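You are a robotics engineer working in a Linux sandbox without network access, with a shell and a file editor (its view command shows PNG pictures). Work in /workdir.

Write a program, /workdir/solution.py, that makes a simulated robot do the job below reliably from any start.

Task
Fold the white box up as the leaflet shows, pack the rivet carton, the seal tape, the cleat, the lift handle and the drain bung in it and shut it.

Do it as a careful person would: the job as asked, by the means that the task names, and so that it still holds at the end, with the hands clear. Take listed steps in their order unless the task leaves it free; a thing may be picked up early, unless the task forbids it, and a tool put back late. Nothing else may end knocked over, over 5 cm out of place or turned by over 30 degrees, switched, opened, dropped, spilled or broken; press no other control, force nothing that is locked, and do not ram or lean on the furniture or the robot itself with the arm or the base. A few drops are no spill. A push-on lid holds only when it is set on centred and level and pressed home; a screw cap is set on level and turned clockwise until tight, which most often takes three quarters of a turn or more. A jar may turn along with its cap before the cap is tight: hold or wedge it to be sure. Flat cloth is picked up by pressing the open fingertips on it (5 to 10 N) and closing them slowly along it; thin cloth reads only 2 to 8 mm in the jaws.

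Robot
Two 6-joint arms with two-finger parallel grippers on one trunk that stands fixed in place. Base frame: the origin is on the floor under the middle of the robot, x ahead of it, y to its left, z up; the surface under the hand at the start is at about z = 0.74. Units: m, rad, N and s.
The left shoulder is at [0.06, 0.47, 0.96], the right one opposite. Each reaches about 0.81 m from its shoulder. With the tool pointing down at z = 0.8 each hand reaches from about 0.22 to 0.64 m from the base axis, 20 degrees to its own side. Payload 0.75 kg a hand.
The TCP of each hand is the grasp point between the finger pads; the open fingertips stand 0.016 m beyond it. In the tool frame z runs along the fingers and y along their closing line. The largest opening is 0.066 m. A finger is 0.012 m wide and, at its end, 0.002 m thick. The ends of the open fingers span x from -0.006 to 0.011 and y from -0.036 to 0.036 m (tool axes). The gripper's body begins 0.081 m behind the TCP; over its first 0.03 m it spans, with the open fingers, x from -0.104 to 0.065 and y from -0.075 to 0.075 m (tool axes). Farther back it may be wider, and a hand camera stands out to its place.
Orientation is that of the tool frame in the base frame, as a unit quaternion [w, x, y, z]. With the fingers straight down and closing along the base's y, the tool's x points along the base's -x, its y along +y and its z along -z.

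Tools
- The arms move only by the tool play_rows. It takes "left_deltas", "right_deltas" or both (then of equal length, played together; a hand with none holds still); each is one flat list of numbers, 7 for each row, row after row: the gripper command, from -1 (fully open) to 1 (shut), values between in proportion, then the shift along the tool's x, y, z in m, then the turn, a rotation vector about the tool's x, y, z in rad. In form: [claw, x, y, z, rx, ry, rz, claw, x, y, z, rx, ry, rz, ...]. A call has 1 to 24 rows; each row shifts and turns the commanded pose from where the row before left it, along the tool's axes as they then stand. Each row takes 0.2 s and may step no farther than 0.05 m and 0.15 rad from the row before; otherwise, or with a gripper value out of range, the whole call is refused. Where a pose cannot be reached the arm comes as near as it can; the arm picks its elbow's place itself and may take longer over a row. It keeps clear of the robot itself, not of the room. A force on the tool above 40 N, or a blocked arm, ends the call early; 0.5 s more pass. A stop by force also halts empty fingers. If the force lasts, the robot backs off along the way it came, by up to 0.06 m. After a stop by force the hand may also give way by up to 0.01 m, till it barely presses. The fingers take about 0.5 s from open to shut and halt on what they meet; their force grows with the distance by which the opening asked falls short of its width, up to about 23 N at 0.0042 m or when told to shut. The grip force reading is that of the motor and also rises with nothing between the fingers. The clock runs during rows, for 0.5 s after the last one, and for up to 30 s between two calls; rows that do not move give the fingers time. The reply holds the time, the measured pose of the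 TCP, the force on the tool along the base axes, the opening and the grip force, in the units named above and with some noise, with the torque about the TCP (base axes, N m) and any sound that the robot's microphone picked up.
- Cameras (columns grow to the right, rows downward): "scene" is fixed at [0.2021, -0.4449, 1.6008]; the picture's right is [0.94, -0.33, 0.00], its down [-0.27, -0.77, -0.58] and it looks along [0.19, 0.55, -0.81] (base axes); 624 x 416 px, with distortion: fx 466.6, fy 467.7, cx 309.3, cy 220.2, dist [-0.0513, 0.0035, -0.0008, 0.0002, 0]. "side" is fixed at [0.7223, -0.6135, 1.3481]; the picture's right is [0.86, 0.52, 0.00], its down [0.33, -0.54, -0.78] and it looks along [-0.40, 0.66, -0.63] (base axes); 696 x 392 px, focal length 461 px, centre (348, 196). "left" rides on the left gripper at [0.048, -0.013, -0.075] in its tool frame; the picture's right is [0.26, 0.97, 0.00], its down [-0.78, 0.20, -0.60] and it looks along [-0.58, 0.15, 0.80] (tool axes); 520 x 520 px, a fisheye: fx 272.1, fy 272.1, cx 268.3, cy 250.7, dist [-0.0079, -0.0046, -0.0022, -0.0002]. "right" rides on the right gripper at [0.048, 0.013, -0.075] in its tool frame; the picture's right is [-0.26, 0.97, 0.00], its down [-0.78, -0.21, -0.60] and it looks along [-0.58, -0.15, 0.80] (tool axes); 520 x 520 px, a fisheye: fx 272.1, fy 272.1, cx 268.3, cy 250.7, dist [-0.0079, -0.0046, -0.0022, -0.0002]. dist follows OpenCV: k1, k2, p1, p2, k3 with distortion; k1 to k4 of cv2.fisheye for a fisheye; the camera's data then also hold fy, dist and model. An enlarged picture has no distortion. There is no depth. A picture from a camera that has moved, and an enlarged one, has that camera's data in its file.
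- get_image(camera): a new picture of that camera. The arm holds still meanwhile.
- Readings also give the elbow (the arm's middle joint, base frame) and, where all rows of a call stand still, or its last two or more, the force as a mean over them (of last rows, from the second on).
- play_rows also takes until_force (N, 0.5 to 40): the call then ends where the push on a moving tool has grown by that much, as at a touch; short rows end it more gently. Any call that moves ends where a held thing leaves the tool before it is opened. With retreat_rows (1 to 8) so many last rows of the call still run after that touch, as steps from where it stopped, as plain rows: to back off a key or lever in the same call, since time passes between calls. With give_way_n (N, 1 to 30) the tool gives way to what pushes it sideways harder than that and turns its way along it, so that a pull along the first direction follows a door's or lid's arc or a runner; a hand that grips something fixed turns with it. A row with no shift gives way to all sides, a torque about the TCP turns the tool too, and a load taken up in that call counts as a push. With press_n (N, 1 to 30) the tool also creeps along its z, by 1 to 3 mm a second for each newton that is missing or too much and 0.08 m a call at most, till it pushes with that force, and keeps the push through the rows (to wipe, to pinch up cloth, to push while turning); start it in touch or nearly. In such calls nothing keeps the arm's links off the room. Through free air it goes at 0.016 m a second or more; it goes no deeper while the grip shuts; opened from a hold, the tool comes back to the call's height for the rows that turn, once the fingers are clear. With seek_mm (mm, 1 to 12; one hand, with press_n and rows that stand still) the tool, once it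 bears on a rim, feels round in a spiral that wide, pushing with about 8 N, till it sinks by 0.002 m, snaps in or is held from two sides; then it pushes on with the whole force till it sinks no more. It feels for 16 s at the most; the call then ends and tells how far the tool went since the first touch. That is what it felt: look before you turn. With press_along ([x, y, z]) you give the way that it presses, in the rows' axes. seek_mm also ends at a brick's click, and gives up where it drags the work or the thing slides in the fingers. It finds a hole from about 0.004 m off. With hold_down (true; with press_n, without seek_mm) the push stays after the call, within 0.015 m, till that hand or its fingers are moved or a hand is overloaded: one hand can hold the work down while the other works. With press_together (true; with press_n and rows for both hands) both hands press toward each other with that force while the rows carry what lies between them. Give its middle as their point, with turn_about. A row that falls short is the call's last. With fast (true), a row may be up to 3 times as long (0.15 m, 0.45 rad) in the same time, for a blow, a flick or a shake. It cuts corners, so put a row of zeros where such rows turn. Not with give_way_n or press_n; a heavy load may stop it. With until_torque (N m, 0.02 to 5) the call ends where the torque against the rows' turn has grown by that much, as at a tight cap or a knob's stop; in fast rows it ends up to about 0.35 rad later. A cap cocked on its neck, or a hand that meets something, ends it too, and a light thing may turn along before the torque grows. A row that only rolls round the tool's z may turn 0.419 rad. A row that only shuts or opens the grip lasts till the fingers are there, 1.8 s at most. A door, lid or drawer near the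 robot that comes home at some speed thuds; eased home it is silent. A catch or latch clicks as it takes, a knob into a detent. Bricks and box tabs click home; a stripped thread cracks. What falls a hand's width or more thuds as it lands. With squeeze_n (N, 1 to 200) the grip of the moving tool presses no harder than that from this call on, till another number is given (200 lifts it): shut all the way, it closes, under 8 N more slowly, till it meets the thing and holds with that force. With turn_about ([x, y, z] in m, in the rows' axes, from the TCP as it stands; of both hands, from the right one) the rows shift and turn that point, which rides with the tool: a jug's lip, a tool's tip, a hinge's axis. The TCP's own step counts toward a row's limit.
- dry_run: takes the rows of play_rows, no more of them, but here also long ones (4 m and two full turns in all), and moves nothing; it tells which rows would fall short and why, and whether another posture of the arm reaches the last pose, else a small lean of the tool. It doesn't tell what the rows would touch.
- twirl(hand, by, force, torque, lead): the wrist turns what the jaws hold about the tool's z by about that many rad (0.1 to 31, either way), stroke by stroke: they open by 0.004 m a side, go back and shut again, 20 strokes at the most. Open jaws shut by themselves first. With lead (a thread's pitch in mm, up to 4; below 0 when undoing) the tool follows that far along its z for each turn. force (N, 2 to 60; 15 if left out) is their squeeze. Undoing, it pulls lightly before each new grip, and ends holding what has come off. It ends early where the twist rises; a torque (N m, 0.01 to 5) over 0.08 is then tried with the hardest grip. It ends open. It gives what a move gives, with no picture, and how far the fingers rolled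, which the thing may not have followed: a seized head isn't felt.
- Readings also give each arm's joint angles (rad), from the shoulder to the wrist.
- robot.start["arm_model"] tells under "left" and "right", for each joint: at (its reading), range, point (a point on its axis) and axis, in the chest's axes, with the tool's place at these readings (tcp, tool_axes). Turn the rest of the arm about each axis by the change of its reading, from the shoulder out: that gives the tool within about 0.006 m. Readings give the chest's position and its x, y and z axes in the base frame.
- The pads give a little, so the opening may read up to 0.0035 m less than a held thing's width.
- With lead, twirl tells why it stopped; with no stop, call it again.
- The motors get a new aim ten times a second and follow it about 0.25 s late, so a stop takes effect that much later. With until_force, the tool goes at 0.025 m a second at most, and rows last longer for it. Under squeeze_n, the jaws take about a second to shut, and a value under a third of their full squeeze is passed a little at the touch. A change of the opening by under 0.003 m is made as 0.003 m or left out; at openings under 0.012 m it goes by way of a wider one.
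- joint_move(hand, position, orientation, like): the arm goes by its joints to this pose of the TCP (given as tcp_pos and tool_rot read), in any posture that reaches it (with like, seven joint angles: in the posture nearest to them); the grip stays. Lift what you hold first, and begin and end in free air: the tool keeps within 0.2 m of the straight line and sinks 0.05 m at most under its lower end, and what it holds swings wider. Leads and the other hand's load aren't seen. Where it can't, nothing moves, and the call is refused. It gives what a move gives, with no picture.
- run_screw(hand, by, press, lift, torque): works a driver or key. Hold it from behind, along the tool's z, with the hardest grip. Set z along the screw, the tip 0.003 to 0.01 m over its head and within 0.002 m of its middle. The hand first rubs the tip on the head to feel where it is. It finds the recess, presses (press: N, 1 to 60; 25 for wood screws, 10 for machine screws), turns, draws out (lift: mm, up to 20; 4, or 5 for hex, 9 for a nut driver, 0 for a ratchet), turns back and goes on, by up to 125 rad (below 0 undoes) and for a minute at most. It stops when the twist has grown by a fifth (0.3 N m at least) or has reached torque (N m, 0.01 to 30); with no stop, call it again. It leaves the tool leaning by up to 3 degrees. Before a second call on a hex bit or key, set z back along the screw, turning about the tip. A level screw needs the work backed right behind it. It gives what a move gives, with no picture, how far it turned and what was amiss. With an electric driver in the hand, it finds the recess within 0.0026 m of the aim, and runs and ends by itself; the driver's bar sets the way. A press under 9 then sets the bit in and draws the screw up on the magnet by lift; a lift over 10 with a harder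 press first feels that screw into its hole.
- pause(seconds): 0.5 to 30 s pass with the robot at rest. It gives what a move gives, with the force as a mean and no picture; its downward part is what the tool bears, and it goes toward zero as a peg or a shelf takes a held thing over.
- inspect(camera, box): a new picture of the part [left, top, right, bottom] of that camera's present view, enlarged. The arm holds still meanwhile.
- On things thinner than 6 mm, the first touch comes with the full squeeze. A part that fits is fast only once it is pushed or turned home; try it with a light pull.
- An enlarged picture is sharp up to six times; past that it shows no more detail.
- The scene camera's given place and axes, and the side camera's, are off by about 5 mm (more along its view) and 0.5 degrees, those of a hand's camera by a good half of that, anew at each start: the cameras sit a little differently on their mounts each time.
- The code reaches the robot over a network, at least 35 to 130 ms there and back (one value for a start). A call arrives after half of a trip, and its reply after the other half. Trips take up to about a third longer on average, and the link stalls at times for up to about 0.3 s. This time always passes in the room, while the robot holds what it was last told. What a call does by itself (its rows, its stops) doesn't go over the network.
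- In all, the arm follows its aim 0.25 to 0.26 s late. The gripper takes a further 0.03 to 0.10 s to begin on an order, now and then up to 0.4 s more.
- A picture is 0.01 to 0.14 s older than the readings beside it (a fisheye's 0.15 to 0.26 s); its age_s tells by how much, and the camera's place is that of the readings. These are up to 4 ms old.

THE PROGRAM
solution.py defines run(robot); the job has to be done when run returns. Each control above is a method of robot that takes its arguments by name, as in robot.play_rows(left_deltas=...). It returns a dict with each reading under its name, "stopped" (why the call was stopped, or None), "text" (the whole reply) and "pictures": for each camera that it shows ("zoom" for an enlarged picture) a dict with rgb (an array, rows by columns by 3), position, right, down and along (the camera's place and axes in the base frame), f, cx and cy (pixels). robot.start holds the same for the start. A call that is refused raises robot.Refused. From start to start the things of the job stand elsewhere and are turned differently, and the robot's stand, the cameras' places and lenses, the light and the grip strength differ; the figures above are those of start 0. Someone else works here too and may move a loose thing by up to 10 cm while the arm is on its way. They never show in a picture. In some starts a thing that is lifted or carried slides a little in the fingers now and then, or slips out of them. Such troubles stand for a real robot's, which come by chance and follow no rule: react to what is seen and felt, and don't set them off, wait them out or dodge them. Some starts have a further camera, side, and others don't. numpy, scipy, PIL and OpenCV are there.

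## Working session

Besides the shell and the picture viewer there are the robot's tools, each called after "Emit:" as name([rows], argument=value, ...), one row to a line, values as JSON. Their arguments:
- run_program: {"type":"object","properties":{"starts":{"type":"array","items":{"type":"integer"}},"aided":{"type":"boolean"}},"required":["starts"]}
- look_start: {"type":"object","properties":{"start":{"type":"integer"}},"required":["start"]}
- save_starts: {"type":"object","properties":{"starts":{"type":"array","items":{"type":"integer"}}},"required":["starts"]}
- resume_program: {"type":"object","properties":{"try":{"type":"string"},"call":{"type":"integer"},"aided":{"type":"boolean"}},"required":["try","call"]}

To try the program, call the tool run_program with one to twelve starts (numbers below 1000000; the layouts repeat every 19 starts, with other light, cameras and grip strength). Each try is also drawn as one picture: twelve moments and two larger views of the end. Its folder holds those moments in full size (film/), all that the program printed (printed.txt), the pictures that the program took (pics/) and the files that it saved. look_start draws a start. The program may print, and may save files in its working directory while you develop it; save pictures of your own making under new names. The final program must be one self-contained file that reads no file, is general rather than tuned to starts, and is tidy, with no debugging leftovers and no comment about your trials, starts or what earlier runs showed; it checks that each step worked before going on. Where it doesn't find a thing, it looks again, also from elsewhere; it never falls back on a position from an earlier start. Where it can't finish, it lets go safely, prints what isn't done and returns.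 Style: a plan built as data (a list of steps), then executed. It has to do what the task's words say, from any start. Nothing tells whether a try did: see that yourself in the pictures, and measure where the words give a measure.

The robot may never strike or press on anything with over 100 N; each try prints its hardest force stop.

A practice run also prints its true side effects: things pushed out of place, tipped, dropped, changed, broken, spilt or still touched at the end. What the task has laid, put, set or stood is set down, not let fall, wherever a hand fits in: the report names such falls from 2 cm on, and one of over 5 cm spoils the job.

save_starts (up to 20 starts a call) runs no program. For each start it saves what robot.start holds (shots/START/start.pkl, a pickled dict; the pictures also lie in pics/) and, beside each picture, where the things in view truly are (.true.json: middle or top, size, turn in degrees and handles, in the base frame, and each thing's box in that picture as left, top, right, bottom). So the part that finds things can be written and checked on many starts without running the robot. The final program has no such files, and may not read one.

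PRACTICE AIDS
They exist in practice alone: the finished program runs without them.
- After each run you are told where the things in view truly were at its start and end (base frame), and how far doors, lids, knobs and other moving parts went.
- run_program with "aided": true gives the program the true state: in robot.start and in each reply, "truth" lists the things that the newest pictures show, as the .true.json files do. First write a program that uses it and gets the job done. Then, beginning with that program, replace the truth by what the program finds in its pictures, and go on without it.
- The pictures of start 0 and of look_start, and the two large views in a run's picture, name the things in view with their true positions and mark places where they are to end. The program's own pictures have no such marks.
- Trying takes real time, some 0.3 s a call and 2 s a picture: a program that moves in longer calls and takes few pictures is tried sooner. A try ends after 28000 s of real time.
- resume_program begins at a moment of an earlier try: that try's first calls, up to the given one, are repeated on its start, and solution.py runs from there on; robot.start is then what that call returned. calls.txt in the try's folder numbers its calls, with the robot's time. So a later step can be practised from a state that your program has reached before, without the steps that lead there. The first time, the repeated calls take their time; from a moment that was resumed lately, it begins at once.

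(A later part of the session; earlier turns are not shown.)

```bash
cd /workdir && cat dev/job.py | sed -n 330,680p
```

```text
            self.watch("left", loose={"front": (0, 90)})
        require(self.box["front"] > 38, "the front wall does not stay up")

    def roll_front(self):
        """Lead the inner wall over the top and pinch the double wall shut."""
        rig = self.rig
        if self.box["front"] < 80:
            self.make_room(lambda box: [{"left": floor_pin(box), "right": roll_path(box)[:1] + roll_path(box)[1::5]},
                                        {"right": [wall_pinch(box, 5, 15, 30), wall_pinch(box, -12, 35, 36)]}])
            self.press(left=floor_pin(self.box))
            self.go("right", roll_path(self.box)[0])
            self.watch("left")
            rig.move(speed=0.05, right=roll_path(self.box))
            self.box = self.box.copy({"front": 52, "top": 56, "inner": 36})
            rig.move(right=rig.goal["right"].but(push=(0, 0, 0)))
            rig.settle("right", 0.002, (0, 0, 1), 2)
            show("rolled", "right"), peek(0, -60, 0.13)
            self.lift("left", by=0.1)
            self.park("left")
            rig.move(right=wall_pinch(self.box, 5, 15, 32).but(0.005 * UP))
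            self.pinch_front()
        require(self.box["front"] > 80, "the front wall sprang back")
        self.box = self.box.copy(ROLLED)

    def pinch_front(self):
        """Shut the jaws on the double wall and ease off while bearing down, so that the tabs find their slots."""
        rig = self.rig
        rig.move(right=wall_pinch(self.box, -12, 35, 34))
        rig.settle("right", 0.003, tries=2)
        show("tilted", "right"), peek(0, -60, 0.13)
        rig.move(rest=5, right=wall_pinch(self.box, -12, 35, 0))
        show("shut", "right"), peek(0, -60, 0.13)
        require(rig.gap("right") < 0.016, "the double wall did not shut")
        rocking = [wall_pinch(self.box, tilt, 35, 0).but(push=-8 * UP) for tilt in (-3, -1, -1, -3, -5, -7, -8, -7, -5)]
        rig.move(rest=2, right=rocking[-1])
        for squeeze in (12, 8, 5, 3):
            rig.move(rest=6, squeeze=squeeze, right=rocking[-1])
            if rig.reply["right_gripper_force"] > squeeze + 4:
                rig.move(rest=3, squeeze=squeeze, right=rocking)
                print("    rocked", squeeze, rig.reply["right_gripper_force"])
        self.box = self.box.copy(ROLLED)
        self.let_go("right", 0.04, 0.09)
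        self.watch("right", shift=0.02, loose={"front": (30, 95)})

    def lock_front(self):
        """Press the wall's top till both tabs have clicked, and then press it level."""
        def press_ridge(u, force):
            self.park("right")
            self.press(**self.rig.roomiest({"left": ridge_press(self.box, u, tilt, force)} for tilt in (4, 12, 20)))
            show("ridge", "left"), peek(0, -60, 0.13)

        self.roll_front()
        for press in ((0, 9), (-55, 14), (50, 14), (0, 24)):
            if self.rig.clicks < 2:
                press_ridge(*press)
        if self.rig.clicks < 2:
            self.go_alone("right", wall_pinch(self.box, -12, 35, 34).but(0.07 * UP))
            self.pinch_front()
            press_ridge(0, 14)
        require(self.rig.clicks >= 2, "the tabs did not click")
        press_ridge(0, 19)
        self.box.lock()
        self.park("left")

    def stand_lid(self):
        """Tip the tray so that the flap comes off the table, and lift the lid by it till the back wall's crease gives."""
        rig = self.rig

        def paths(box):
            flap = flap_turn(pitched(box, 19), [(0, 0, 0)])[0]
            return [{"right": [wall_grip(box), wall_grip(pitched(box, 22))], "left": [backed(flap, 0.04, 0.064), flap]},
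                    {"right": wall_grip(box), "left": flap_turn(box, [(35, 0, 0), (60, 7, 0), (90, 14, 0)])}]

        if self.box["back"] < 28:
            self.make_room(paths, rising="back")
            self.hold_tray()
            flat, back = self.box, self.box["back"]
            rig.move(rest=1, right=[wall_grip(pitched(flat, a)).but(push=-3 * UP) for a in (7, 15, 22)])
            self.box = pitched(flat, 20)
            self.go("left", backed(flap_turn(self.box, [(back, 0, 0)])[0], 0.04, 0.064))
            self.watch("left", loose={"back": (back - 12, back + 12)})
            self.take("left", flap_turn(self.box, [self.box.lid_angles])[0], 0.064)
            steps = [(pitched(self.box, 19 - 19 * k), (35 * k, 0, 0)) for k in (0.33, 0.66, 1)]
            rig.move(right=[wall_grip(box).but(push=-4 * UP) for box, _ in steps],
                     left=[flap_turn(box, [angles])[0] for box, angles in steps])
            self.box = pitched(self.box, 0)
            rig.move(rest=12, left=flap_turn(self.box, np.linspace((35, 0, 0), (90, 14, 0), 6)))
            rig.move(left=flap_turn(self.box, np.linspace((90, 14, 0), (45, 0, 0), 5)))
            self.box["back"] = 40
            self.let_go("left", 0.05)
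            self.watch("left", loose={"back": (0, 80)})
        require(self.box["back"] > 26, "the lid does not stay off the table")

    def fold_wing(self, s):
        """Turn the wing in by its faces."""
        rig, name = self.rig, SIDES[s] + " wing"

        def path(box, count):
            return wing_turn(box, s, np.linspace(box[name], 138, count))

        if self.box[name] < 60:
            self.make_room(lambda box: [{"right": wall_grip(box), "left": [backed(path(box, 1)[0], 0.05, 0.05)] + path(box, 4)}])
            self.hold_tray()
            self.go("left", backed(path(self.box, 1)[0], 0.05, 0.05))
            self.watch("left", loose={"back": (20, 65)})
            self.take("left", path(self.box, 1)[0], 0.05)
            rig.move(speed=0.07, rest=8, left=path(self.box, 9))
            rig.move(speed=0.07, left=wing_turn(self.box, s, (120, 105, 90, 78)))
            self.box[name] = 75
            self.let_go("left", 0.025, 0.06)
            self.watch("left", loose={"back": (20, 65), name: (0, 110)})
        require(self.box[name] > 55, "the wing does not stay up")

    def crease_wing(self, s):
        """Pinch the wing down on the lid, rolling the hand so that nothing has to slide; it springs back to square."""
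        rig, name = self.rig, SIDES[s] + " wing"

        def path(box):
            return wing_pinch(box, s, ((74, 38), (95, 24), (116, 4), (132, -12), (143, -18), (165, 0)))

        self.fold_wing(s)
        if self.box[name] < 88:
            self.make_room(lambda box: [{"right": wall_grip(box), "left": [backed(path(box)[0], 0.105, OPEN)] + path(box)[::2]}])
            self.hold_tray()
            self.go("left", backed(path(self.box)[0], 0.105, OPEN))
            self.watch("left", loose={"back": (20, 65)})
            rig.move(speed=0.07, left=path(self.box)[0].but(gap=OPEN))
            rig.settle("left", 0.002, tries=2)
            rig.move(speed=0.05, rest=14, left=path(self.box)[:1] * 2 + path(self.box))
            show(name, "left"), peek(0, 100, 0.16, w=80)
            rig.move(speed=0.07, left=wing_pinch(self.box, s, ((145, 8), (125, 17), (105, 25), (85, 32)), 8))
            self.box[name] = 93
            self.let_go("left", OPEN, 0.105)
            self.watch("left", loose={"back": (20, 65), name: (50, 110)})
        require(self.box[name] >= 88, "the wing does not stay square")

    def fold_flap(self):
        """Turn the flap up by its faces. It stays short of square: its spring is what holds the lid shut."""
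        rig = self.rig

        def path(box, count):
            return flap_turn(box, np.linspace(box.lid_angles, (35, 0, 118), count))

        if self.box["flap"] < 55:
            self.make_room(lambda box: [{"right": wall_grip(box), "left": [backed(path(box, 1)[0], 0.04, 0.05)] + path(box, 4)}])
            self.hold_tray()
            self.go("left", backed(path(self.box, 1)[0], 0.04, 0.05))
            self.watch("left", loose={"back": (15, 65)})
            self.take("left", path(self.box, 1)[0], 0.05)
            rig.move(rest=12, left=path(self.box, 9))
            rig.move(left=flap_turn(self.box, np.linspace((35, 0, 118), (42, 0, 66), 5)))
            self.box["flap"] = 66
            self.let_go("left", 0.03)
            self.watch("left", loose={"back": (10, 80), "flap": (0, 110)})
        self.leave_tray()
        require(self.box["flap"] > 50, "the flap does not stay up")

    # ------------------------------------------------------------ packing
    def ready_tray(self):
        """Bring the tray within the right hand's reach, if there is room for it."""
        self.make_room(lambda box: [slot_reach(box, "right", thing) for thing in self.things.values()],
                       self.loose_things(), needed=-0.004)
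        self.park()

    def seek_thing(self, thing, near=None):
        """Look for a thing where it should be, then all over the table; tells whether it was seen."""
        if near is not None and self.look_at(thing, near):
            return True
        views = []
        for h in HANDS:
            self.park()
            views += self.tour(h, OVER_TABLE[h])
        self.note_things(Overhead(views))
        return thing.t is not None and self.look_at(thing, thing.t[:3, 3])

    def look_at(self, thing, near):
        (hand, goal), = self.rig.roomiest({h: look_down(h, near, tilt)} for tilt in (0, 20, 40) for h in HANDS[::-1]).items()
        self.go_alone(hand, goal)
        return self.sight(thing, hand, near)

    def sight(self, thing, hand, near):
        score, t = thing.find(Overhead([self.rig.look(hand)]), near, 0.12)
        thing.t = t if score > thing.sure else None
        note_thing(thing, score, t)
        return score > thing.sure

    def pack(self, name):
        rig, thing = self.rig, self.things[name]
        for _ in range(8):
            require(thing.t is not None or self.seek_thing(thing), f"the {name} was not found")
            rig.ground.mark(self.loose_things())
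            self.make_room(lambda box: [rig.roomiest(slot_reach(box, h, thing) for h in HANDS)], [thing])
            rig.ground.mark(self.loose_things(but=thing))
            planned, (hand, grip, place) = thing.t, Packer(rig, self.box, thing).plan()
            print("   plan", hand, grip, in_tray(self.box, place))
            hover = backed(grasp(thing, planned, *grip), 0.05, OPEN).but(UP * np.interp(grip[1], [-56, -20], [0.11, 0.04]))
            self.go_alone(hand, hover)
            if not self.sight(thing, hand, planned[:3, 3]):
                require(self.seek_thing(thing, planned[:3, 3]), f"the {name} was not found")
                self.go_alone(hand, hover)
            if thing.align(planned):
                self.shift(thing, hand, grip, place)
                if in_tray(self.box, thing.t):
                    del self.things[name]
                    return
        raise Trouble(f"the {name} could not be held")

    def shift(self, thing, hand, grip, place):
        """Take a thing and set it down at a place; if it is lost on the way, see where it went."""
        rig, width, squeeze = self.rig, thing.width(grip[0]), thing.squeeze
        take, drop = grasp(thing, thing.t, *grip), grasp(thing, place, *grip[:2], 0, *grip[3:]).but(gap=0)
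        drawn = len(grip) > 3
        lift = UP * (0.001 if drawn else CARRY)

        def held():
            return bool(0.4 * width < rig.gap(hand) < width + (0.024 if drawn else 0.012))

        def lower(goal):
            rig.settle(hand, 0.0015, tries=2, squeeze=squeeze)
            rig.move(speed=0.05, squeeze=squeeze, **{hand: goal})
            for _ in range(2):
                if rig.miss(hand)[2] < -0.003 and rig.reply[hand + "_ft_force"][2] < 6:
                    rig.settle(hand, axes=UP, tries=1, squeeze=squeeze)

        rig.move(**{hand: take.but(UP * 0.028)})
        lower(take)
        show("take", hand)
        require(rig.miss(hand)[2] > -0.007, "the fingers met something")
        rig.move(rest=7, squeeze=squeeze, **{hand: take.but(gap=0)})
        self.taken_at[hand], rig.lost_at = take, take.p
        show("shut", hand)
        for path in ([take.but(lift, gap=0)], rig.way(hand, take.but(lift), drop.but(lift))):
            if held():
                rig.move(speed=0.12, squeeze=squeeze, **{hand: path})
        if held() and in_tray(self.box, place):
            slot = inv(self.box.t) @ place
            self.watch(hand, shift=0.035)
            place = self.box.t @ slot
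            drop = grasp(thing, place, *grip[:2]).but(gap=0)
            rig.move(squeeze=squeeze, **{hand: drop.but(UP * CARRY)})
        if held():
            lower(drop)
        show("drop", hand)
        arrived = held()
        del self.taken_at[hand]
        here = rig.here(hand).but(gap=min(rig.gap(hand) + 0.007, OPEN))
        rig.move(**{hand: [here] * 4 + [here.but(UP * (drop.p[2] + CARRY - here.p[2]))]})
        thing.t, thing.fell = place, thing.fell or not arrived
        if not arrived and not self.seek_thing(thing, rig.lost_at):
            require(in_tray(self.box, pose(rig.lost_at, DOWN), 0.03), f"the {thing.name} was lost")
            thing.t = self.box.t

    # ------------------------------------------------------------ shutting
    def shut_box(self):
        if self.box["back"] + self.box["lid"] < 170:
            self.shut_lid()
            self.park("right")
            self.watch("left", shift=0.025, loose=dict.fromkeys(("back", "lid"), (0, 95)))
        require(self.box["back"] + self.box["lid"] >= 170, "the lid does not stay shut")

    def shut_lid(self):
        """Raise the back wall, fold the lid down with the wings inside, tuck the flap in and press the lid home."""
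        rig = self.rig

        def lid_angle():
            _, v, z = self.local("left")
            return np.degrees(np.arctan2(76.5 - v, z - 50.6)) + 1.5

        def paths(box):
            return [{"left": lid_raise(box)[::3], "right": from_front(box, -100, 40)},
                    {"left": [lid_push(box, a, 90) for a in (60, 84)],
                     "right": [flap_push(box, 60, 66, 10), from_front(box, -62, 62)]}]

        rig.ground.mark(self.loose_things())
        if self.box["lid"] < 20:  # a lid that is bent already leaves no room for taking the tray by a side
            self.make_room(paths)
        self.go("right", from_front(self.box, -100, 40).but(gap=0.05), 0.08)
        self.go("left", lid_raise(self.box)[0])
        self.watch(*HANDS, loose={"back": (15, 70)})
        box = self.box
        rig.move(right=[from_front(box, *place) for place in ((-100, 100), (-100, 40), (-80, 40))])
        self.box = box.copy({"back": 50, "lid": 38})
        rig.move(speed=0.08, left=lid_raise(box))
        rig.move(speed=0.04, left=[lid_push(box, *step) for step in np.linspace((max(box["lid"], 30), 60), (60, 90), 4)])
        show(f"lid {lid_angle():.0f}"), peek(r=0, cams=["right"])
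        require(lid_angle() > 53, "the wings did not go in")
        rig.move(right=[from_front(box, -105, z) for z in (50, 115)])
        lid = lid_angle()
        rig.move(right=flap_push(box, lid, box["flap"], 10))
        rig.settle("right", 0.002, tries=2)
        show(f"ready {lid:.0f}"), peek(r=0, cams=["right"])
        rig.move(speed=0.04, right=[flap_push(box, lid, a) for a in (box["flap"], 82, 98)])
        show("tuck"), peek(r=0, cams=["right"])
        rig.move(speed=0.03, left=lid_push(box, 70, 90, 1), right=from_front(box, -63, 69))
        show("entry"), peek(r=0, cams=["right"])
        for place in ((-61, 60), (-55, 64), (-50, 65), (-45, 66)):  # a flap that lands on the wall is pushed off inwards
            rig.move(speed=0.02, left=lid_push(box, 78, 90, 1), right=from_front(box, *place))
            show(f"over {lid_angle():.1f}"), peek(r=0, cams=["right"])
            if lid_angle() > 76:
                break
        require(lid_angle() > 76, "the flap does not clear the wall")
        rig.move(speed=0.03, left=lid_push(box, 84, 90, 5), right=from_front(box, -74, 62))
        show(f"in {lid_angle():.0f}"), peek(r=0, cams=["right"])
        require(lid_angle() > 80, "the flap did not go in")
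        rig.move(right=[from_front(box, -110, 75), from_front(box, -150, 120).but(gap=0.06)])
        rig.move(speed=0.04, rest=10, left=lid_push(box, 90, 90, 16))
        show("down", "left"), peek(r=0, cams=["right"])
        self.box = box.copy({"back": 88, "lid": 92, "flap": 88})
        self.lift("left", by=0.14)
        rig.wait(3)

    # ------------------------------------------------------------ when a step has failed
    def stand_back(self):
        """Set down what is held, let go and take the hands away."""
        rig = self.rig
        for h in HANDS:
            with contextlib.suppress(Trouble):
                if h in self.taken_at:
                    back = self.taken_at.pop(h).but(gap=0)
                    above = rig.goal[h].but(UP * max(back.p[2] + CARRY - rig.goal[h].p[2], 0))
                    rig.move(squeeze=7, **{h: [above] + rig.way(h, above, back.but(UP * CARRY)) + [back]})
            with contextlib.suppress(Trouble):
                if np.linalg.norm(rig.goal[h].p - PARK[h].p) > 0.01:
                    self.let_go(h, min(rig.gap(h) + 0.016, OPEN), 0.06)
        if self.box:
            self.box = pitched(self.box, 0)
            self.park()


FRONT, LID = list(ROLLED), ["back", "lid", "flap"]
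# Each step: what it is, how it is done and with what, and the creases that it may have moved if it fails.
PLAN = [
    ("find the blank and the things", Job.survey, (), []),
    *[(f"fold the {SIDES[s]} side up", Job.fold_side, (s,), [SIDES[s], ear_name(s, -1), ear_name(s, 1)]) for s in (1, -1)],
    *[(f"fold the {ear_name(*ear)} in", Job.fold_ear, ear, [ear_name(*ear)]) for ear in ((-1, 1), (1, 1), (1, -1), (-1, -1))],
    ("raise the front wall", Job.raise_front, (), ["front"]),
    ("roll the inner wall over", Job.roll_front, (), FRONT),
    ("press the tabs home", Job.lock_front, (), FRONT),
    ("lift the lid off the table", Job.stand_lid, (), ["back"]),
    *[(f"{verb} the {SIDES[s]} wing", step, (s,), ["back", SIDES[s] + " wing"])
      for s in (1, -1) for verb, step in (("fold", Job.fold_wing), ("crease", Job.crease_wing))],
    ("fold the flap", Job.fold_flap, (), LID),
    ("bring the tray near the things", Job.ready_tray, (), []),
    *[(f"pack the {entry[0]}", Job.pack, entry[:1], []) for entry in THINGS],
    ("shut the lid", Job.shut_box, (), LID),
    ("take the hands away", Job.park, (), []),
]
```

```bash
cd /workdir && ls runs/101_start305/ runs/101_start305/film; ls runs/101_start305/pics | grep png | tr '\n' ' '; cat dev/devtools.py; cat dev/all.py; cat dev/mk.py
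```

```text
runs/101_start305/:
calls.txt
film
film.png
pics
printed.txt
solution.py

runs/101_start305/film:
00_0s.png
01_41s.png
02_71s.png
03_131s.png
04_185s.png
05_259s.png
06_330s.png
07_458s.png
08_638s.png
09_834s.png
10_926s.png
11_1030s.png
000_left.png 000_right.png 000_scene.png 000_side.png 002_scene.png 003_side.png 005_left.png 008_left.png 010_left.png 013_left.png 015_left.png 019_left.png 021_left.png 025_right.png 028_right.png 030_right.png 033_right.png 037_right.png 039_right.png 043_right.png 046_right.png 048_right.png 063_zoom.png 064_right.png 065_left.png 066_zoom.png 070_zoom.png 071_left.png 072_zoom.png 089_zoom.png 090_left.png 091_zoom.png 107_zoom.png 108_left.png 109_zoom.png 118_zoom.png 119_left.png 120_zoom.png 124_zoom.png 125_left.png 126_zoom.png 141_zoom.png 142_left.png 143_zoom.png 158_zoom.png 159_left.png 160_zoom.png 170_zoom.png 171_left.png 172_zoom.png 183_zoom.png 184_left.png 185_zoom.png 194_zoom.png 195_left.png 196_zoom.png 208_left.png 210_right.png 211_zoom.png 212_right.png 213_left.png 214_zoom.png 229_left.png 231_right.png 232_zoom.png 233_right.png 234_left.png 235_zoom.png 249_zoom.png 250_left.png 251_zoom.png 267_zoom.png 268_left.png 269_zoom.png 276_zoom.png 277_left.png 278_zoom.png 291_zoom.png 292_left.png 293_zoom.png 299_zoom.png 300_left.png 301_zoom.png 310_zoom.png 311_left.png 312_zoom.png 319_zoom.png 320_left.png 321_zoom.png 340_zoom.png 341_right.png 342_zoom.png 352_zoom.png 353_right.png 354_zoom.png 361_zoom.png 362_left.png 363_zoom.png 373_zoom.png 374_left.png 375_zoom.png 378_zoom.png 379_left.png 380_zoom.png 389_left.png 391_right.png 392_zoom.png 393_right.png 394_left.png 395_zoom.png 403_zoom.png 404_left.png 405_zoom.png 408_zoom.png 409_right.png 410_zoom.png 416_zoom.png 417_left.png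 418_zoom.png 426_zoom.png 427_left.png 428_zoom.png 431_zoom.png 432_left.png 433_zoom.png 440_zoom.png 441_left.png 442_zoom.png 444_zoom.png 445_left.png 446_zoom.png 453_zoom.png 454_left.png 455_zoom.png 465_zoom.png 466_left.png 467_zoom.png 470_right.png 476_zoom.png 477_right.png 478_zoom.png 485_right.png 494_zoom.png 495_right.png 496_zoom.png 505_right.png 512_zoom.png 513_right.png 514_zoom.png 522_right.png 535_right.png 544_zoom.png 545_right.png 546_zoom.png 553_right.png 561_zoom.png 562_right.png 563_zoom.png 571_zoom.png 573_right.png 574_left.png 575_zoom.png 590_zoom.png 591_left.png 592_zoom.png 596_left.png 599_right.png 600_zoom.png 601_right.png 602_left.png 603_zoom.png 607_zoom.png 608_right.png 609_left.png 610_zoom.png 626_zoom.png 627_left.png 628_zoom.png 

# ==== development harness (not part of the final program)
import pickle, base64, zlib, time, traceback
np.set_printoptions(precision=1, suppress=True, linewidth=200)
import builtins
_out = open('out.txt', 'w')
def print(*a, **k): builtins.print(*a, **k, file=_out, flush=True)
class Spy:
    def __init__(s, robot): s._r, s.start, s.Refused, s.n, s.log, s.rig = robot, robot.start, robot.Refused, 0, [], None
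    def __getattr__(s, name):
        def call(**kw):
            r = getattr(s._r, name)(**kw); s.n += 1
            if name == 'play_rows':
                g = s.rig
                s.log.append(dict(kind='move', n=s.n, hands=[h for h in HANDS if h + '_deltas' in kw], r={k: v for k, v in r.items() if k not in ('pictures', 'truth')},
                    aims={h: g.aims[h].copy() for h in HANDS}, slide=dict(g.slide), trim=dict(g.trim), goal={h: dict(vars(g.goal[h])) for h in HANDS}))
                odd = [l for l in r['text'].split('\n') if not l.startswith(('time', 'left_', 'right_', 'chest', 'left joints', 'right joints', 'stops so far'))]
                if odd or r['stopped']: print('  !! call', s.n, odd, r['stopped'])
            s.truth = r.get('truth')
            return r
        return call
_look = Rig.look
def look_logged(self, name, at=None, radius=None):
    v = _look(self, name, at, radius)
    v.n = self.robot.n; cv2.imwrite(f'p{v.n:03d}_{name}.jpg', v.rgb[:, :, ::-1], [1, 97])
    self.robot.log.append(dict(kind='pic', n=self.robot.n, name=name, q=v.q, t=v.t.copy(), given=v.given, f=v.f, c=v.c, model=v.model, dist=v.dist, truth=self.robot.truth,
        tips={h: self.tip(h) for h in HANDS}, gaps={h: self.gap(h) for h in HANDS}, box=(JOB.box.t.copy(), JOB.box.angles.copy()) if getattr(JOB, 'box', None) else None))
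    return v
Rig.look = look_logged
JOB = None
def truth_line(est=False, loose=()):
    out = []
    for t in JOB.rig.robot.truth or []:
        if t['name'] == 'white box':
            c = np.array(t['centre']); b = JOB.box
            out.insert(0, f"off{((c - b.t[:3, 3]) @ rz(b.yaw) * 1000).round().astype(int)[:2]}{t['yaw'] - np.degrees(b.yaw):.0f}" + (f" tilt {t['tilt']}" if t['tilt'] else ''))
        elif 'now' in t and t['name'][10:] in TRUE_NAME:
            n = TRUE_NAME[t['name'][10:]]; wrong = est and abs(JOB.box[n] - t['now']) > 4
            if abs(t['now'] - LAST.get(n, 0)) > (1.2 if n in LID and LAST.get('lid', 0) > 50 else 3) or wrong or n in loose: out.append(f"{short(n)}={t['now']:.0f}" + (f"({JOB.box[n]:.0f})" if wrong else '')); LAST[n] = t['now']
    return ' '.join(out[:1] + sorted(out[1:]))
def snap(tag):
    spy = JOB.rig.robot; JOB.rig.robot = None
    for l in JOB.rig.lenses.values(): l.rgb = np.zeros_like(l.rgb)
    def plain(o):
        if isinstance(o, dict): return {k: plain(v) for k, v in o.items()}
        if isinstance(o, (list, tuple)): return type(o)(plain(v) for v in o)
        if isinstance(o, View): return None
        if type(o).__name__ in globals() and hasattr(o, '__dict__'): return {'__cls': type(o).__name__, **plain(vars(o))}
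        return o
    open(f'snap_{spy.n}.pkl', 'wb').write(zlib.compress(pickle.dumps((spy.n, plain(JOB))))); JOB.rig.robot = spy
    print(f'== snap {spy.n} {tag} t={JOB.rig.reply["time"]}')
def unplain(o):
    if isinstance(o, dict):
        d = {k: unplain(v) for k, v in o.items()}
        if '__cls' in d:
            x = object.__new__(globals()[d.pop('__cls')]); x.__dict__.update(d); return x
        return d
    if isinstance(o, (list, tuple)): return type(o)(unplain(v) for v in o)
    return o
def run(robot):
    global JOB
    spy = Spy(robot)
    if STATE:
        spy.n, d = pickle.loads(zlib.decompress(base64.b64decode(STATE))); JOB = unplain(d); JOB.rig.robot = spy
    else: JOB = Job(spy)
    spy.rig = JOB.rig
    try: experiment(JOB)
    except Exception: print(*[l for l in traceback.format_exc().split("\n") if "~~" not in l and "^^" not in l][-8:], sep="\n")
    pickle.dump(spy.log, open('log.pkl', 'wb')); snap('end')
def show(tag, *hands):
    rig = JOB.rig
    print(rig.robot.n, tag, *[f"| {h[0]} {JOB.local(h)} e{(rig.tip(h)[:3,3]-rig.goal[h].p)@rz(JOB.box.yaw)*1000} F{np.array(rig.reply.get(h+'_mean force',rig.reply[h+'_ft_force']))@rz(JOB.box.yaw)} g{rig.gap(h)*1000:.1f}" for h in hands or HANDS])
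def peek(u=0, v=0, r=0.2, cams=('scene',), w=20):
    for c in cams: JOB.rig.look(c, JOB.box.t[:3, 3] + rz(JOB.box.yaw) @ [u, v, w] / 1000, r) if r else JOB.rig.look(c)
    print('    pic', JOB.rig.robot.n, truth_line())
def true_angle(name):
    for t in JOB.rig.robot.truth or []:
        if t['name'] == 'white box ' + name: return t['now']
    return -1
TRUE_NAME = {'front wall': 'front', 'wall top': 'top', 'inner wall': 'inner', 'back wall': 'back', 'lid': 'lid', 'lid flap': 'flap'}
for a_, b_ in (('left', 'near'), ('right', 'far')):
    TRUE_NAME.update({a_ + ' side': b_, a_ + ' front ear': b_ + ' front ear', a_ + ' back ear': b_ + ' back ear', a_ + ' lid wing': b_ + ' wing'})
def short(n): return ''.join(w[0] for w in n.split()) if ' ' in n else n
LAST = {}
_move = Rig.move
def move_checked(self, speed=0.1, rest=0, trims=None, squeeze=200, **paths):
    P = {h: paths.get(h, self.goal[h]) for h in HANDS}; P = {h: p if isinstance(p, list) else [p] for h, p in P.items()}; worst = (0,)
    for k in range(max(map(len, P.values()))):
        for n, v in self.rooms(**{h: p[min(k, len(p) - 1)] for h, p in P.items()}).items():
            if n.split()[0] in paths or n.startswith('the'): worst = min(worst, (round(v * 1000), n, k))
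    if worst[0] < 0: print('  ?? call', self.robot.n + 1, worst, where())
    return _move(self, speed, rest, trims, squeeze, **paths)
Rig.move = move_checked

def where(): return '>'.join(f.name for f in traceback.extract_stack() if hasattr(Job, f.name))

def why(**paths):
    paths = {h: p if isinstance(p, list) else [p] for h, p in paths.items()}
    return '%d %s@%d' % min((round(v * 1000), n, k) for k in range(max(map(len, paths.values()))) for n, v in JOB.rig.rooms(**{h: p[min(k, len(p) - 1)] for h, p in paths.items()}).items())

def compare(box, views, matched, sought, loose):
    T = [t for e in JOB.rig.robot.log[-len(views):] for t in e.get('truth') or []]
    JOB.rig.robot.truth = list({t['name']: t for t in T}.values()); old, JOB.box = JOB.box, box
    JOB.rig.robot.log[-1]['watch'] = (len(views), loose)
    print('    seen', JOB.rig.robot.n, f'{matched.sum()}/{sought.sum()}', *[f'{short(n)}~{JOB.box[n]:.0f}' for n in loose or ()], truth_line(True, loose or ())); JOB.box = old


def note_thing(thing, score, t):
    T = [x for e in JOB.rig.robot.log for x in e.get('truth') or [] if x['name'] == thing.name][-1:]
    print('    thing', JOB.rig.robot.n, thing.name, f'{score:.2f}', *[f"off{((x['centre'][:2] - t[:2, 3]) * 1000).round().astype(int)}{(x['yaw'] - np.degrees(np.arctan2(t[1, 0], t[0, 0])) + 90) % 180 - 90:.0f} tilt {x['tilt']}" for x in T])


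def note_place(stay, best, paths):
    print('    place', round(stay * 1000), '>', round(best[0] * 1000), (best[1] * [1000, 1000, 57.3]).round(), [why(**p) for p in paths(JOB.box.put(*best[1]))])
Thing.fell = False
def experiment(j):
    j.step = getattr(j, 'step', 0)
    while j.step < min(len(PLAN), UNTIL):
        what, step, args, creases = PLAN[j.step]
        for attempt in range(TRIES):
            j.attempt = attempt
            try:
                if attempt:
                    j.stand_back()
                    if j.box: j.find_box(creases)
                step(j, *args); break
            except Trouble as e:
                print('  TROUBLE', j.rig.robot.n, what, '-', str(e)[:100], [f.name for f in traceback.extract_tb(e.__traceback__) if hasattr(Job, f.name)])
                if j.box: peek(0, 0, 0.25)
        else: return
        j.step += 1; snap(what)
UNTIL, TRIES = 99, 5
import sys,base64,glob
exp=sys.argv[1]; st=''
if len(sys.argv)>2: st=base64.b64encode(open(sorted(glob.glob(f'runs/{sys.argv[2]}*/snap_{sys.argv[3]}.pkl'))[0],'rb').read()).decode()
parts=open('dev/parts.txt').read().split()
src=''.join(open(f'dev/{n}.py').read() for n in parts+['devtools',exp])+f'\nSTATE = "{st}"\n'
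compile(src,'s','exec'); open('solution.py','w').write(src)
```

```bash
cd /workdir && cat dev/moves.py
```

```text
# ---------------------------------------------------------------- the hands' moves, in the box's own axes
SIDES = {-1: "near", 1: "far"}
CARRY = 0.085


def lean(degrees, heading):
    """The fingers' direction: down, and leaning so far towards that heading (degrees)."""
    a, b = np.radians([degrees, heading])
    return np.array([np.sin(a) * np.cos(b), np.sin(a) * np.sin(b), -np.cos(a)])


def level(heading):
    return lean(90, heading)


def polar(radius, degrees):
    return radius * np.array([np.cos(np.radians(degrees)), np.sin(np.radians(degrees))])


def at(box, place, z, camera, gap, push=(0, 0, 0), finger=None):
    """A goal in the box's axes (mm); with finger, the place is that of the fingertip lying towards that heading."""
    turn, r = rz(box.yaw), aim(z, x=level(camera) if np.isscalar(camera) else camera)
    p = np.array(place, float)
    if finger is not None:
        p -= np.sign(r[:, 1] @ level(finger)) * gap / 2 * r[:, 1]
    return Goal([*box.t[:2, 3], TABLE] + turn @ p / 1000, turn @ r, gap / 1000, turn @ push)


def resting(goal, force):
    """The goal raised so that the fingertips' lowest corner is at its height, pressing down."""
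    drop = 0.0055 * abs(goal.r[2, 0]) + (goal.gap / 2 + 0.002) * abs(goal.r[2, 1])
    return goal.but(UP * drop, push=-UP * force)


def pin(box, u, v, tilt, heading, force=10, gap=50, camera=180):
    """Both fingertips press the board to the table."""
    return resting(at(box, (u, v, 3), lean(tilt, heading), heading + camera, gap), force)


def ear_pinch(box, s, u=105.2, v=-130.5, gap=36, force=5):
    """The jaws across the end of a flat front ear, the inner finger at u, in the slit beside it."""
    return at(box, (s * (u + gap / 2), v, 0 if force else 1), -UP, 90, gap, -force * UP)


def ear_roll(box, s, angles, force=5):
    """The pinched ear turns its side up. The inner finger leans on the table, which adds to the squeeze."""
    return [swung(box, SIDES[s], ear_pinch(box, s), a).but(gap=0.028, push=rz(box.yaw) @ [-0.4 * s, 0, -1] * force)
            for a in angles]


def side_wedge(box, s, angle, clear=0, inward=0, upward=0):
    """The outer finger, slanted, reaches under a side that is barely off the table and carries its edge to angle."""
    u, up = polar(49.5, angle) - polar(49.5, max(box[SIDES[s]], 0))[1] * np.array([0.32, 1])
    return at(box, (s * (101.5 + u + clear), -62, up), lean(18, 90 + 90 * s), -90, 60, (-s * inward, 0, upward), 90 - 90 * s)


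def side_push(box, s, angle, clear=0):
    """The outer finger of the open hand behind a side that stands at angle."""
    if angle < 85:
        out, up = polar(np.interp(angle, [20, 50, 85], [44, 42, 48]) + clear, angle) + [1.5, -12]
    else:
        out, up = polar(38 + 2 * s, angle) + polar(1.5 + clear, angle - 90)
    return at(box, (s * (101.5 + out), -10, max(1.5 + up, 5)), -UP, -90, 60, finger=90 - 90 * s)


def swung(box, name, goal, degrees):
    """The goal carried round a panel's crease."""
    _, points, axes = box.frames()
    pivot, turn = points[INDEX[name]], rotm(axes[INDEX[name]] * np.radians(degrees))
    return goal.but(p=pivot + turn @ (goal.p - pivot), r=turn @ goal.r)


def wall_lift(box, angle, out=0, higher=0):
    """The lower finger of the open hand under the front wall, which stands at angle."""
    v, up = polar(np.interp(angle, [25, 60], [68, 40]), angle) + polar(1.5, angle - 90)
    return at(box, (0, -76.5 - v - out, 1.5 + up + higher), lean(45, 90), 180, 64, finger=-90)


def wall_roll(box, angle, slack):
    """The far finger leads the inner wall over the top, through angle in all; the near one stays outside the wall."""
    up, v = polar(6.9, min(angle, 90)) + polar(37, angle) + polar(1.5 + 2.5 * (angle < 60), angle - 90)
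    tilt = np.interp(angle, [100, 160], [25, 17])
    gap = min(max(v + np.interp(angle, [90, 180], [slack, 8]), 30 * (angle < 90)) / np.cos(np.radians(tilt)), 65)
    push = -UP * np.interp(angle, [40, 90, 150], [0, 5, 8])
    return at(box, (0, -76.5 + v, 50.6 + up), lean(tilt, 90), 180, gap, push, finger=90)


def grip(box, name, u, v, heading, camera, gap=0, above=0):
    """The jaws across a panel's faces; place (mm) and the fingers' heading are those on the flat blank."""
    t = box.frames()[0][INDEX[name]]
    r = aim(level(heading), x=level(heading + 90 * camera))
    return Goal(t[:3, :3] @ [u, v, above] / 1000 + t[:3, 3], t[:3, :3] @ r, gap / 1000)


def ear_name(s, end):
    return SIDES[s] + (" back ear" if end > 0 else " front ear")


def ear_turn(box, s, end, angles):
    name = ear_name(s, end)
    return [grip(box.copy({SIDES[s]: 88, name: a}), name, 127 * s, 114 * end, 90 + 90 * s, -end) for a in angles]


def front_pins(box):
    """Ways for the right hand to hold the blank down by its flat front."""
    return [pin(box, -10, -100, 38, 80, 16), pin(box, -50, -165, 38, 85, 14), pin(box, 70, -165, 32, 80, 14, 0, 90)]


def side_hands(box, s):
    """Where the hands go while a side is pushed over."""
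    return {"left": [side_push(box, s, 19, 10), side_push(box, s, 150)], "right": front_pins(box)[0]}


def wall_pinch(box, tilt, aside, gap):
    """The jaws slantwise over the double wall, so that shutting them lifts the inner wall's foot."""
    z = rx(np.radians(tilt)) @ lean(aside, 0)
    return at(box, (-3, -70 + 0.3 * min(tilt, 0), 7 + 0.1 * aside + 0.2 * abs(tilt)), z, 180, gap)


def pitched(box, degrees):
    """The box tipped up on its front edge."""
    other, edge, turn = box.copy(), np.array([0, -0.078, 0]), rx(np.radians(degrees) - np.arcsin(box.t[2, 1]))
    other.t = box.t @ pose(edge - turn @ edge, turn)
    return other


def wall_grip(box, aside=28, gap=0):
    """The jaws across the double front wall."""
    return Goal(box.t[:3] @ [-0.01, -0.073, 0.02, 1], box.t[:3, :3] @ aim(lean(aside, 0), x=level(180)), gap / 1000)


def wing_turn(box, s, angles):
    name = SIDES[s] + " wing"
    return [grip(box.copy({name: a}), name, 125 * s, 230, -90 - s * np.interp(a, [30, 135], [5, 20]), s) for a in angles]


def flap_turn(box, poses):
    """The flap held by its faces while back wall, lid and flap go through these angles."""
    return [grip(box.copy(dict(zip(("back", "lid", "flap"), p))), "flap", 0, 290, np.interp(sum(p), [60, 150], [-90, -65]), -1)
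            for p in poses]


def lid_lift(box, angle, clear=0):
    """The fingers' edges behind the crease of the flap, the lid and the back wall standing at angle."""
    v, up = polar(192, angle)
    return at(box, (0, 84 + v + clear, up - 28), lean(22, -90), -90, 50)


def lid_push(box, angle, reach, force=0):
    """The fingertips on the lid, which is folded by angle, reach mm from its crease."""
    corner = 1.5 + 5.5 * abs(np.cos(np.radians(angle + 32)))
    up, v = polar(reach, -angle) + polar(corner, 90 - angle)
    return at(box, (0, 76.5 + v, 50.6 + up), lean(32, -90), -90, 50, -force * UP)


def from_front(box, v, z):
    """The shut fingertips, leaning towards the box's front."""
    return at(box, (0, v, z), lean(50, 90), 180, 0)


def flap_push(box, lid, flap, clear=0):
    """The fingertips on the outside of the flap."""
    up, v = polar(142.9, -lid) + polar(31, -lid - flap) + polar(2 + clear, 90 - lid - flap)
    return from_front(box, 76.5 + v, 50.6 + up)


def wing_pinch(box, s, steps, out=0):
    """One finger on the wing's edge, the other behind the lid; each step is the wing's angle and the jaws' skew."""
    name, path = SIDES[s] + " wing", []
    for angle, skew in steps:
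        along, across = polar(42, 180 - angle - skew)
        gap = across + 3 + (along + 7 * np.sign(skew)) * np.tan(np.radians(skew))
        path.append(grip(box.copy({name: 180 - skew}), name, (96.5 + along - out) * s, 225, 8 * s - 90, 1,
                         gap, gap / 2 - across - 1.5))
    return path


def side_grip(box, s, tilt=0):
    return at(box, (101.5 * s, -15, 24), lean(tilt, -90), -90, 0)


def floor_pin(box):
    return pin(box, 0, 36, 25, -90, 18, 28, 0)


def roll_path(box):
    """From well behind the leaning front wall till the inner wall hangs down inside.

    Where the inner wall is bent over already, it is the near finger that rights the front wall."""
    bent = max(box["top"] + box["inner"], 0)
    start, slack, short = (bent, 18, 12) if bent < 60 else (min(bent - 10, 90), 0, 0)
    upright = wall_roll(box, start, slack).but(push=(0, 0, 0))
    rising = [upright.but(p=swung(box, "front", upright, a).p) for a in np.linspace(min(box["front"], 60) - 112, -short, 5)]
    return ([rising[0].but(box.t[:3, :3] @ [0, -0.02, 0.028])] + rising
            + [wall_roll(box, a, slack) for a in np.linspace(start, 155, 11)])


def ridge_press(box, u, tilt, force):
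    return pin(box, u, -73.5, tilt, -90, force, 40, 0).but(UP * 0.05)


def backed(goal, distance, gap=None):
    """The goal drawn back along the fingers."""
    return goal.but(-distance * goal.r[:, 2], gap=goal.gap if gap is None else gap, push=(0, 0, 0))


def grasp(thing, t, turn, tilt, skew=0, short=0):
    """The open jaws round a thing that lies at t; they are turned on it, lean along their faces and stop short of its middle."""
    r = rz(np.radians(turn + skew)) @ ry(np.radians(tilt)) @ DOWN
    goal = Goal([thing.grip[0], 0, 0.003], r, min(thing.width(turn) + 0.018 + 0.0007 * abs(skew), OPEN))
    depth = min((thing.grip[1] - resting(goal, 0).p[2]) / -r[2, 2], 0.015 if thing.fell else 0.012)
    spot = [thing.grip[0], 0, thing.grip[1]] + depth * r[:, 2] + short * np.sign(tilt) * level(turn)
    return goal.but(p=t[:3, :3] @ spot + t[:3, 3], r=t[:3, :3] @ r)


def slots(box, thing, turn):
    """The two ways round in which a thing lies at its place in the box."""
    yaw = -np.radians(turn) * thing.round
    return [box.t @ pose([*thing.slot, BOARD], rz(yaw + s * np.pi / 2)) for s in (-1, 1)]


def in_tray(box, t, margin=0.0):
    return (np.abs((inv(box.t) @ t)[:2, 3]) - margin < [0.1, 0.073]).all()


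def lid_raise(box):
    """From behind the open lid till the back wall stands and the lid begins to fold."""
    if box["lid"] < 20:
        return ([lid_lift(box, box["back"], 15)] + [lid_lift(box, a) for a in np.linspace(box["back"], 90, 6)]
                + [lid_push(box, *a) for a in ((6, 100), (10, 60), (20, 58))])
    upright = lid_push(box, box["lid"], 60)
    return [upright.but(p=swung(box, "back", upright, a).p) for a in np.linspace(box["back"] - 115, 0, 7)]


def look_down(hand, p, tilt):
    """A place to look down on the table at p from."""
    z = lean(tilt, bearing(hand, p))
    return Goal([*p[:2], TABLE] - 0.15 * z, aim(z, x=level(bearing(hand, p) + 180)), OPEN)


def bearing(hand, p):
    """The heading (degrees) from a shoulder to a point."""
    return np.degrees(np.arctan2(*(p[:2] - shoulder(hand)[:2])[::-1]))


def pad(box, hand, u, v, tilt, skew):
    """A light pin that leans away from the hand's shoulder."""
    heading = bearing(hand, box.t @ [u / 1000, v / 1000, 0, 1]) - np.degrees(box.yaw) + skew
    return pin(box, u, v, tilt, heading, 6.5, 30)


def slot_reach(box, hand, thing):
    return {hand: at(box, (*thing.slot * 1000, 6), lean(25 * (hand == "right"), 90), 270, thing.grip[2] * 1000 + 20)}
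```

```bash
cd /workdir && P=runs/101_start305/pics; python3 dev/mont.py 4 400 $P/573_right.png $P/574_left.png $P/575_zoom.png $P/590_zoom.png $P/591_left.png $P/592_zoom.png $P/600_zoom.png $P/601_right.png $P/607_zoom.png $P/608_right.png $P/626_zoom.png $P/628_zoom.png; tail -n 70 runs/101_start305/calls.txt | cut -c1-120
```

```text
509 903.5 s play_rows
510 904.9 s play_rows
511 908.1 s play_rows
512 908.1 s inspect
513 908.2 s get_image
514 908.3 s inspect
515 909.8 s play_rows
516 910.5 s play_rows
517 911.3 s play_rows
518 913.7 s play_rows
519 916.1 s play_rows
520 921.3 s play_rows
521 925.9 s play_rows
522 926.0 s inspect
523 926.0 s get_image
524 926.1 s get_image
525 926.2 s inspect
526 928.5 s play_rows
527 933.7 s play_rows
528 936.5 s play_rows
529 938.2 s play_rows
530 939.2 s play_rows
531 940.8 s play_rows
532 942.1 s play_rows
533 943.3 s play_rows
534 944.5 s play_rows
535 946.3 s play_rows
536 949.2 s play_rows
537 952.0 s play_rows
538 955.6 s pause
539 960.2 s play_rows
540 960.2 s inspect
541 960.3 s get_image
542 960.4 s inspect
543 964.5 s play_rows
544 969.0 s play_rows
545 971.8 s play_rows
546 971.9 s get_image
547 975.3 s play_rows
548 975.3 s get_image
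549 975.4 s inspect
550 975.5 s get_image
551 975.5 s get_image
552 975.6 s inspect
553 984.4 s play_rows
554 989.8 s play_rows
555 991.8 s play_rows
556 991.8 s inspect
557 991.9 s get_image
558 992.0 s get_image
559 992.0 s inspect
560 994.6 s play_rows
561 996.7 s play_rows
562 998.7 s play_rows
563 1000.5 s play_rows
564 1001.4 s play_rows
565 1002.2 s play_rows
566 1003.8 s play_rows
567 1005.4 s play_rows
568 1006.5 s play_rows
569 1007.7 s play_rows
570 1009.5 s play_rows
571 1012.5 s play_rows
572 1015.2 s play_rows
573 1018.8 s pause
574 1023.4 s play_rows
575 1023.4 s inspect
576 1023.5 s get_image
577 1023.6 s inspect
578 1030.4 s play_rows
```

View /workdir/pics/a.png

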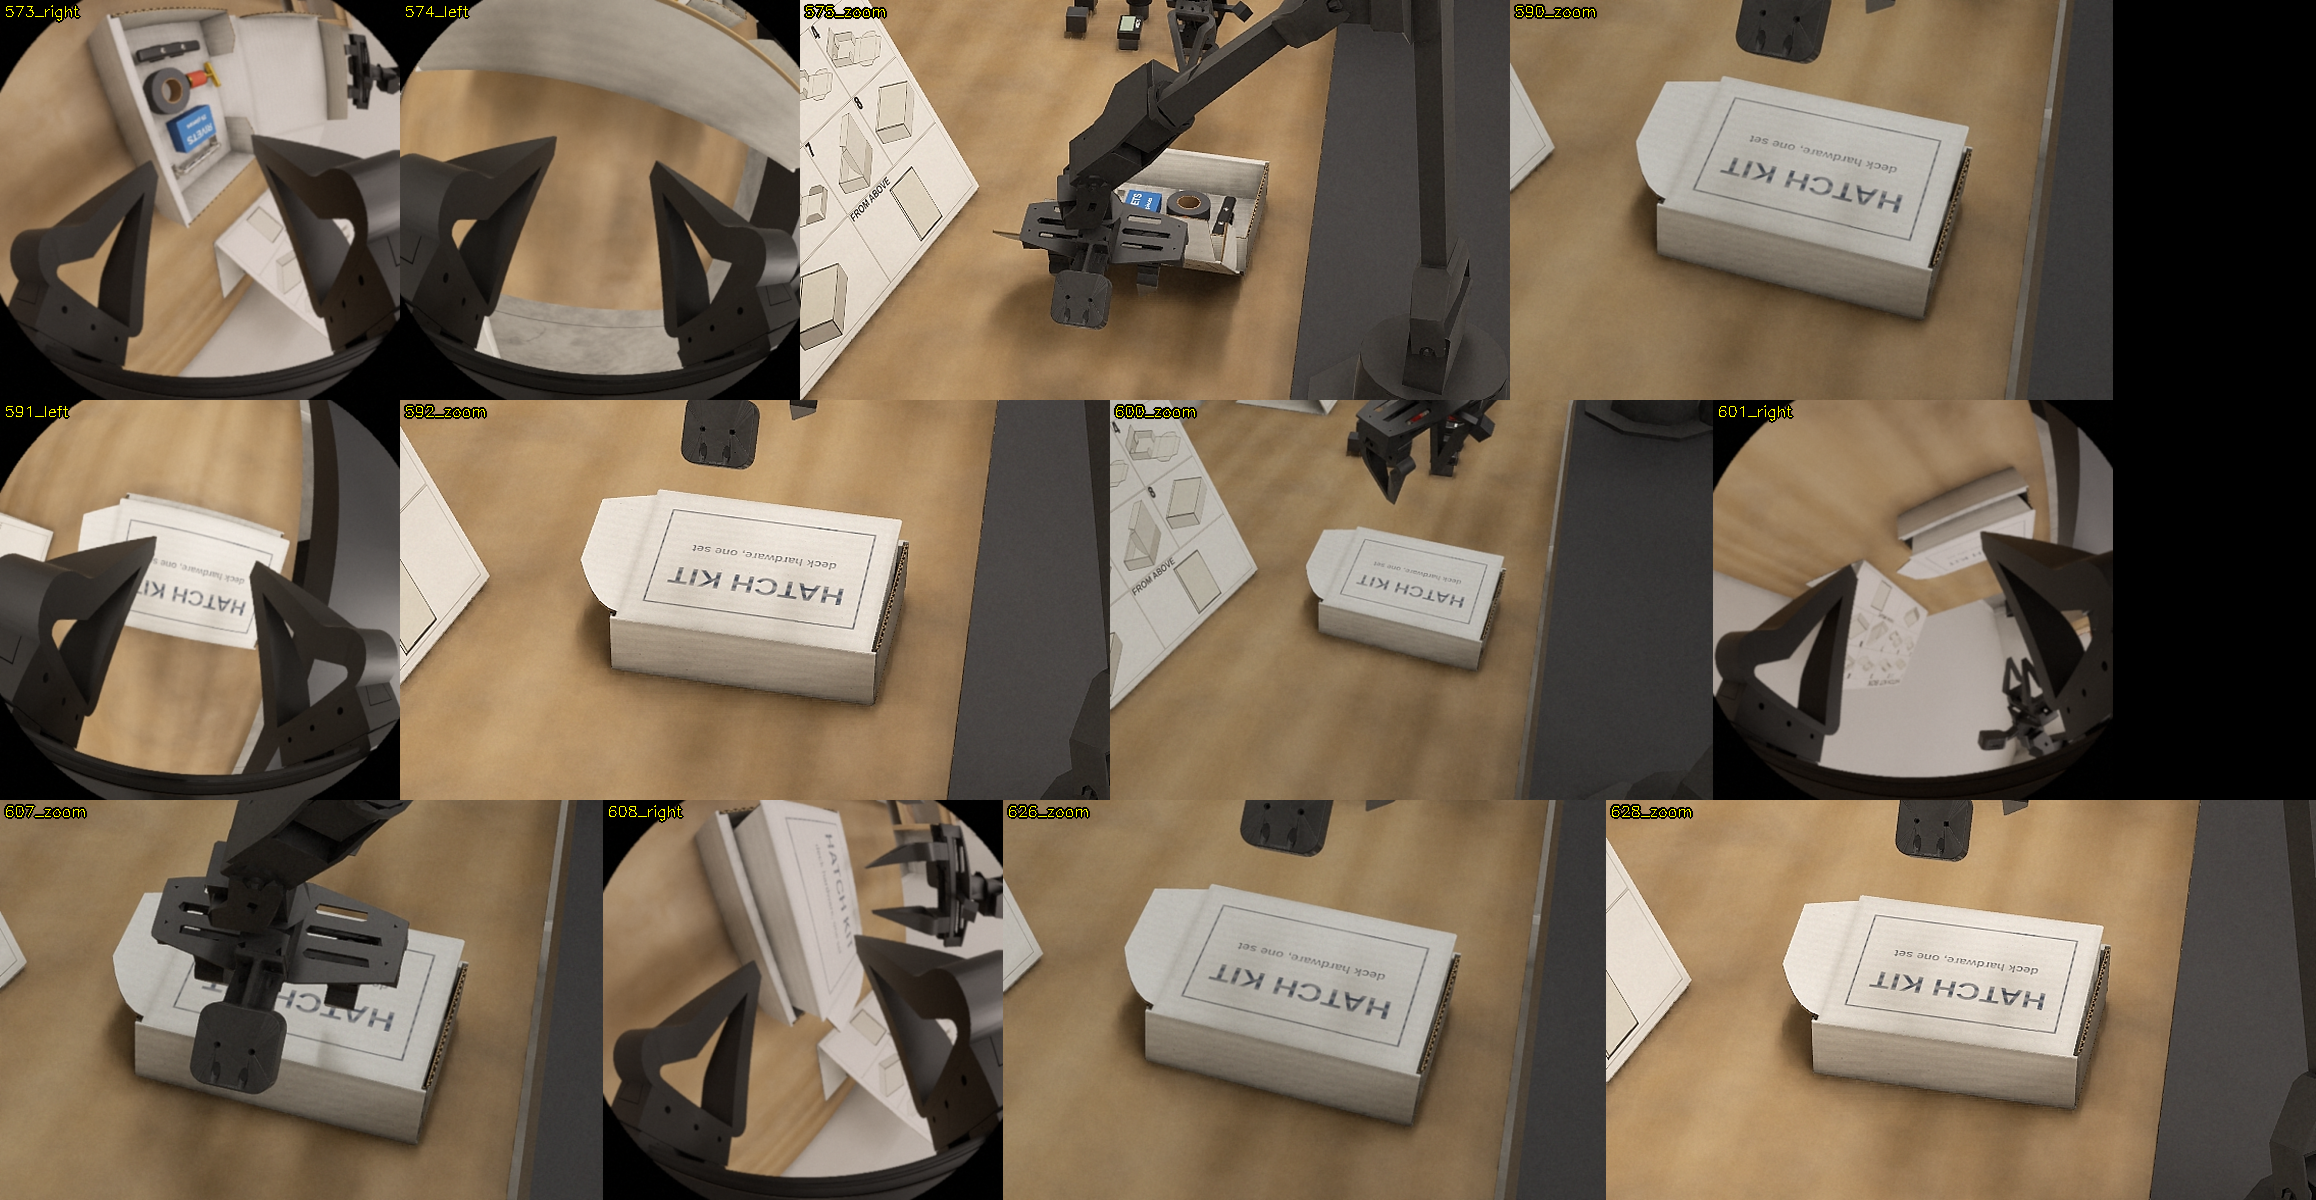

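```bash
cd /workdir && P=runs/101_start305/pics; python3 dev/mont.py 4 400 $P/373_zoom.png $P/375_zoom.png $P/378_zoom.png $P/379_left.png $P/380_zoom.png $P/392_zoom.png $P/393_right.png $P/394_left.png $P/395_zoom.png $P/403_zoom.png $P/404_left.png $P/405_zoom.png; sed -n 340,375p runs/101_start305/calls.txt | tr '\n' ';'
```

```text
340 619.3 s play_rows;341 624.7 s play_rows;342 630.1 s play_rows;343 630.9 s play_rows;344 634.9 s play_rows;345 637.9 s play_rows;346 637.9 s get_image;347 641.5 s play_rows;348 641.6 s get_image;349 641.6 s inspect;350 641.7 s get_image;351 641.8 s get_image;352 641.9 s inspect;353 647.6 s play_rows;354 653.0 s play_rows;355 654.0 s play_rows;356 655.4 s play_rows;357 656.7 s play_rows;358 658.5 s play_rows;359 661.1 s play_rows;360 661.2 s inspect;361 661.2 s get_image;362 661.3 s inspect;363 667.1 s play_rows;364 671.3 s play_rows;365 671.3 s inspect;366 671.4 s get_image;367 671.5 s inspect;368 673.0 s play_rows;369 674.4 s play_rows;370 675.2 s play_rows;371 679.8 s play_rows;372 679.9 s inspect;373 679.9 s get_image;374 680.0 s inspect;375 681.8 s play_rows;
```

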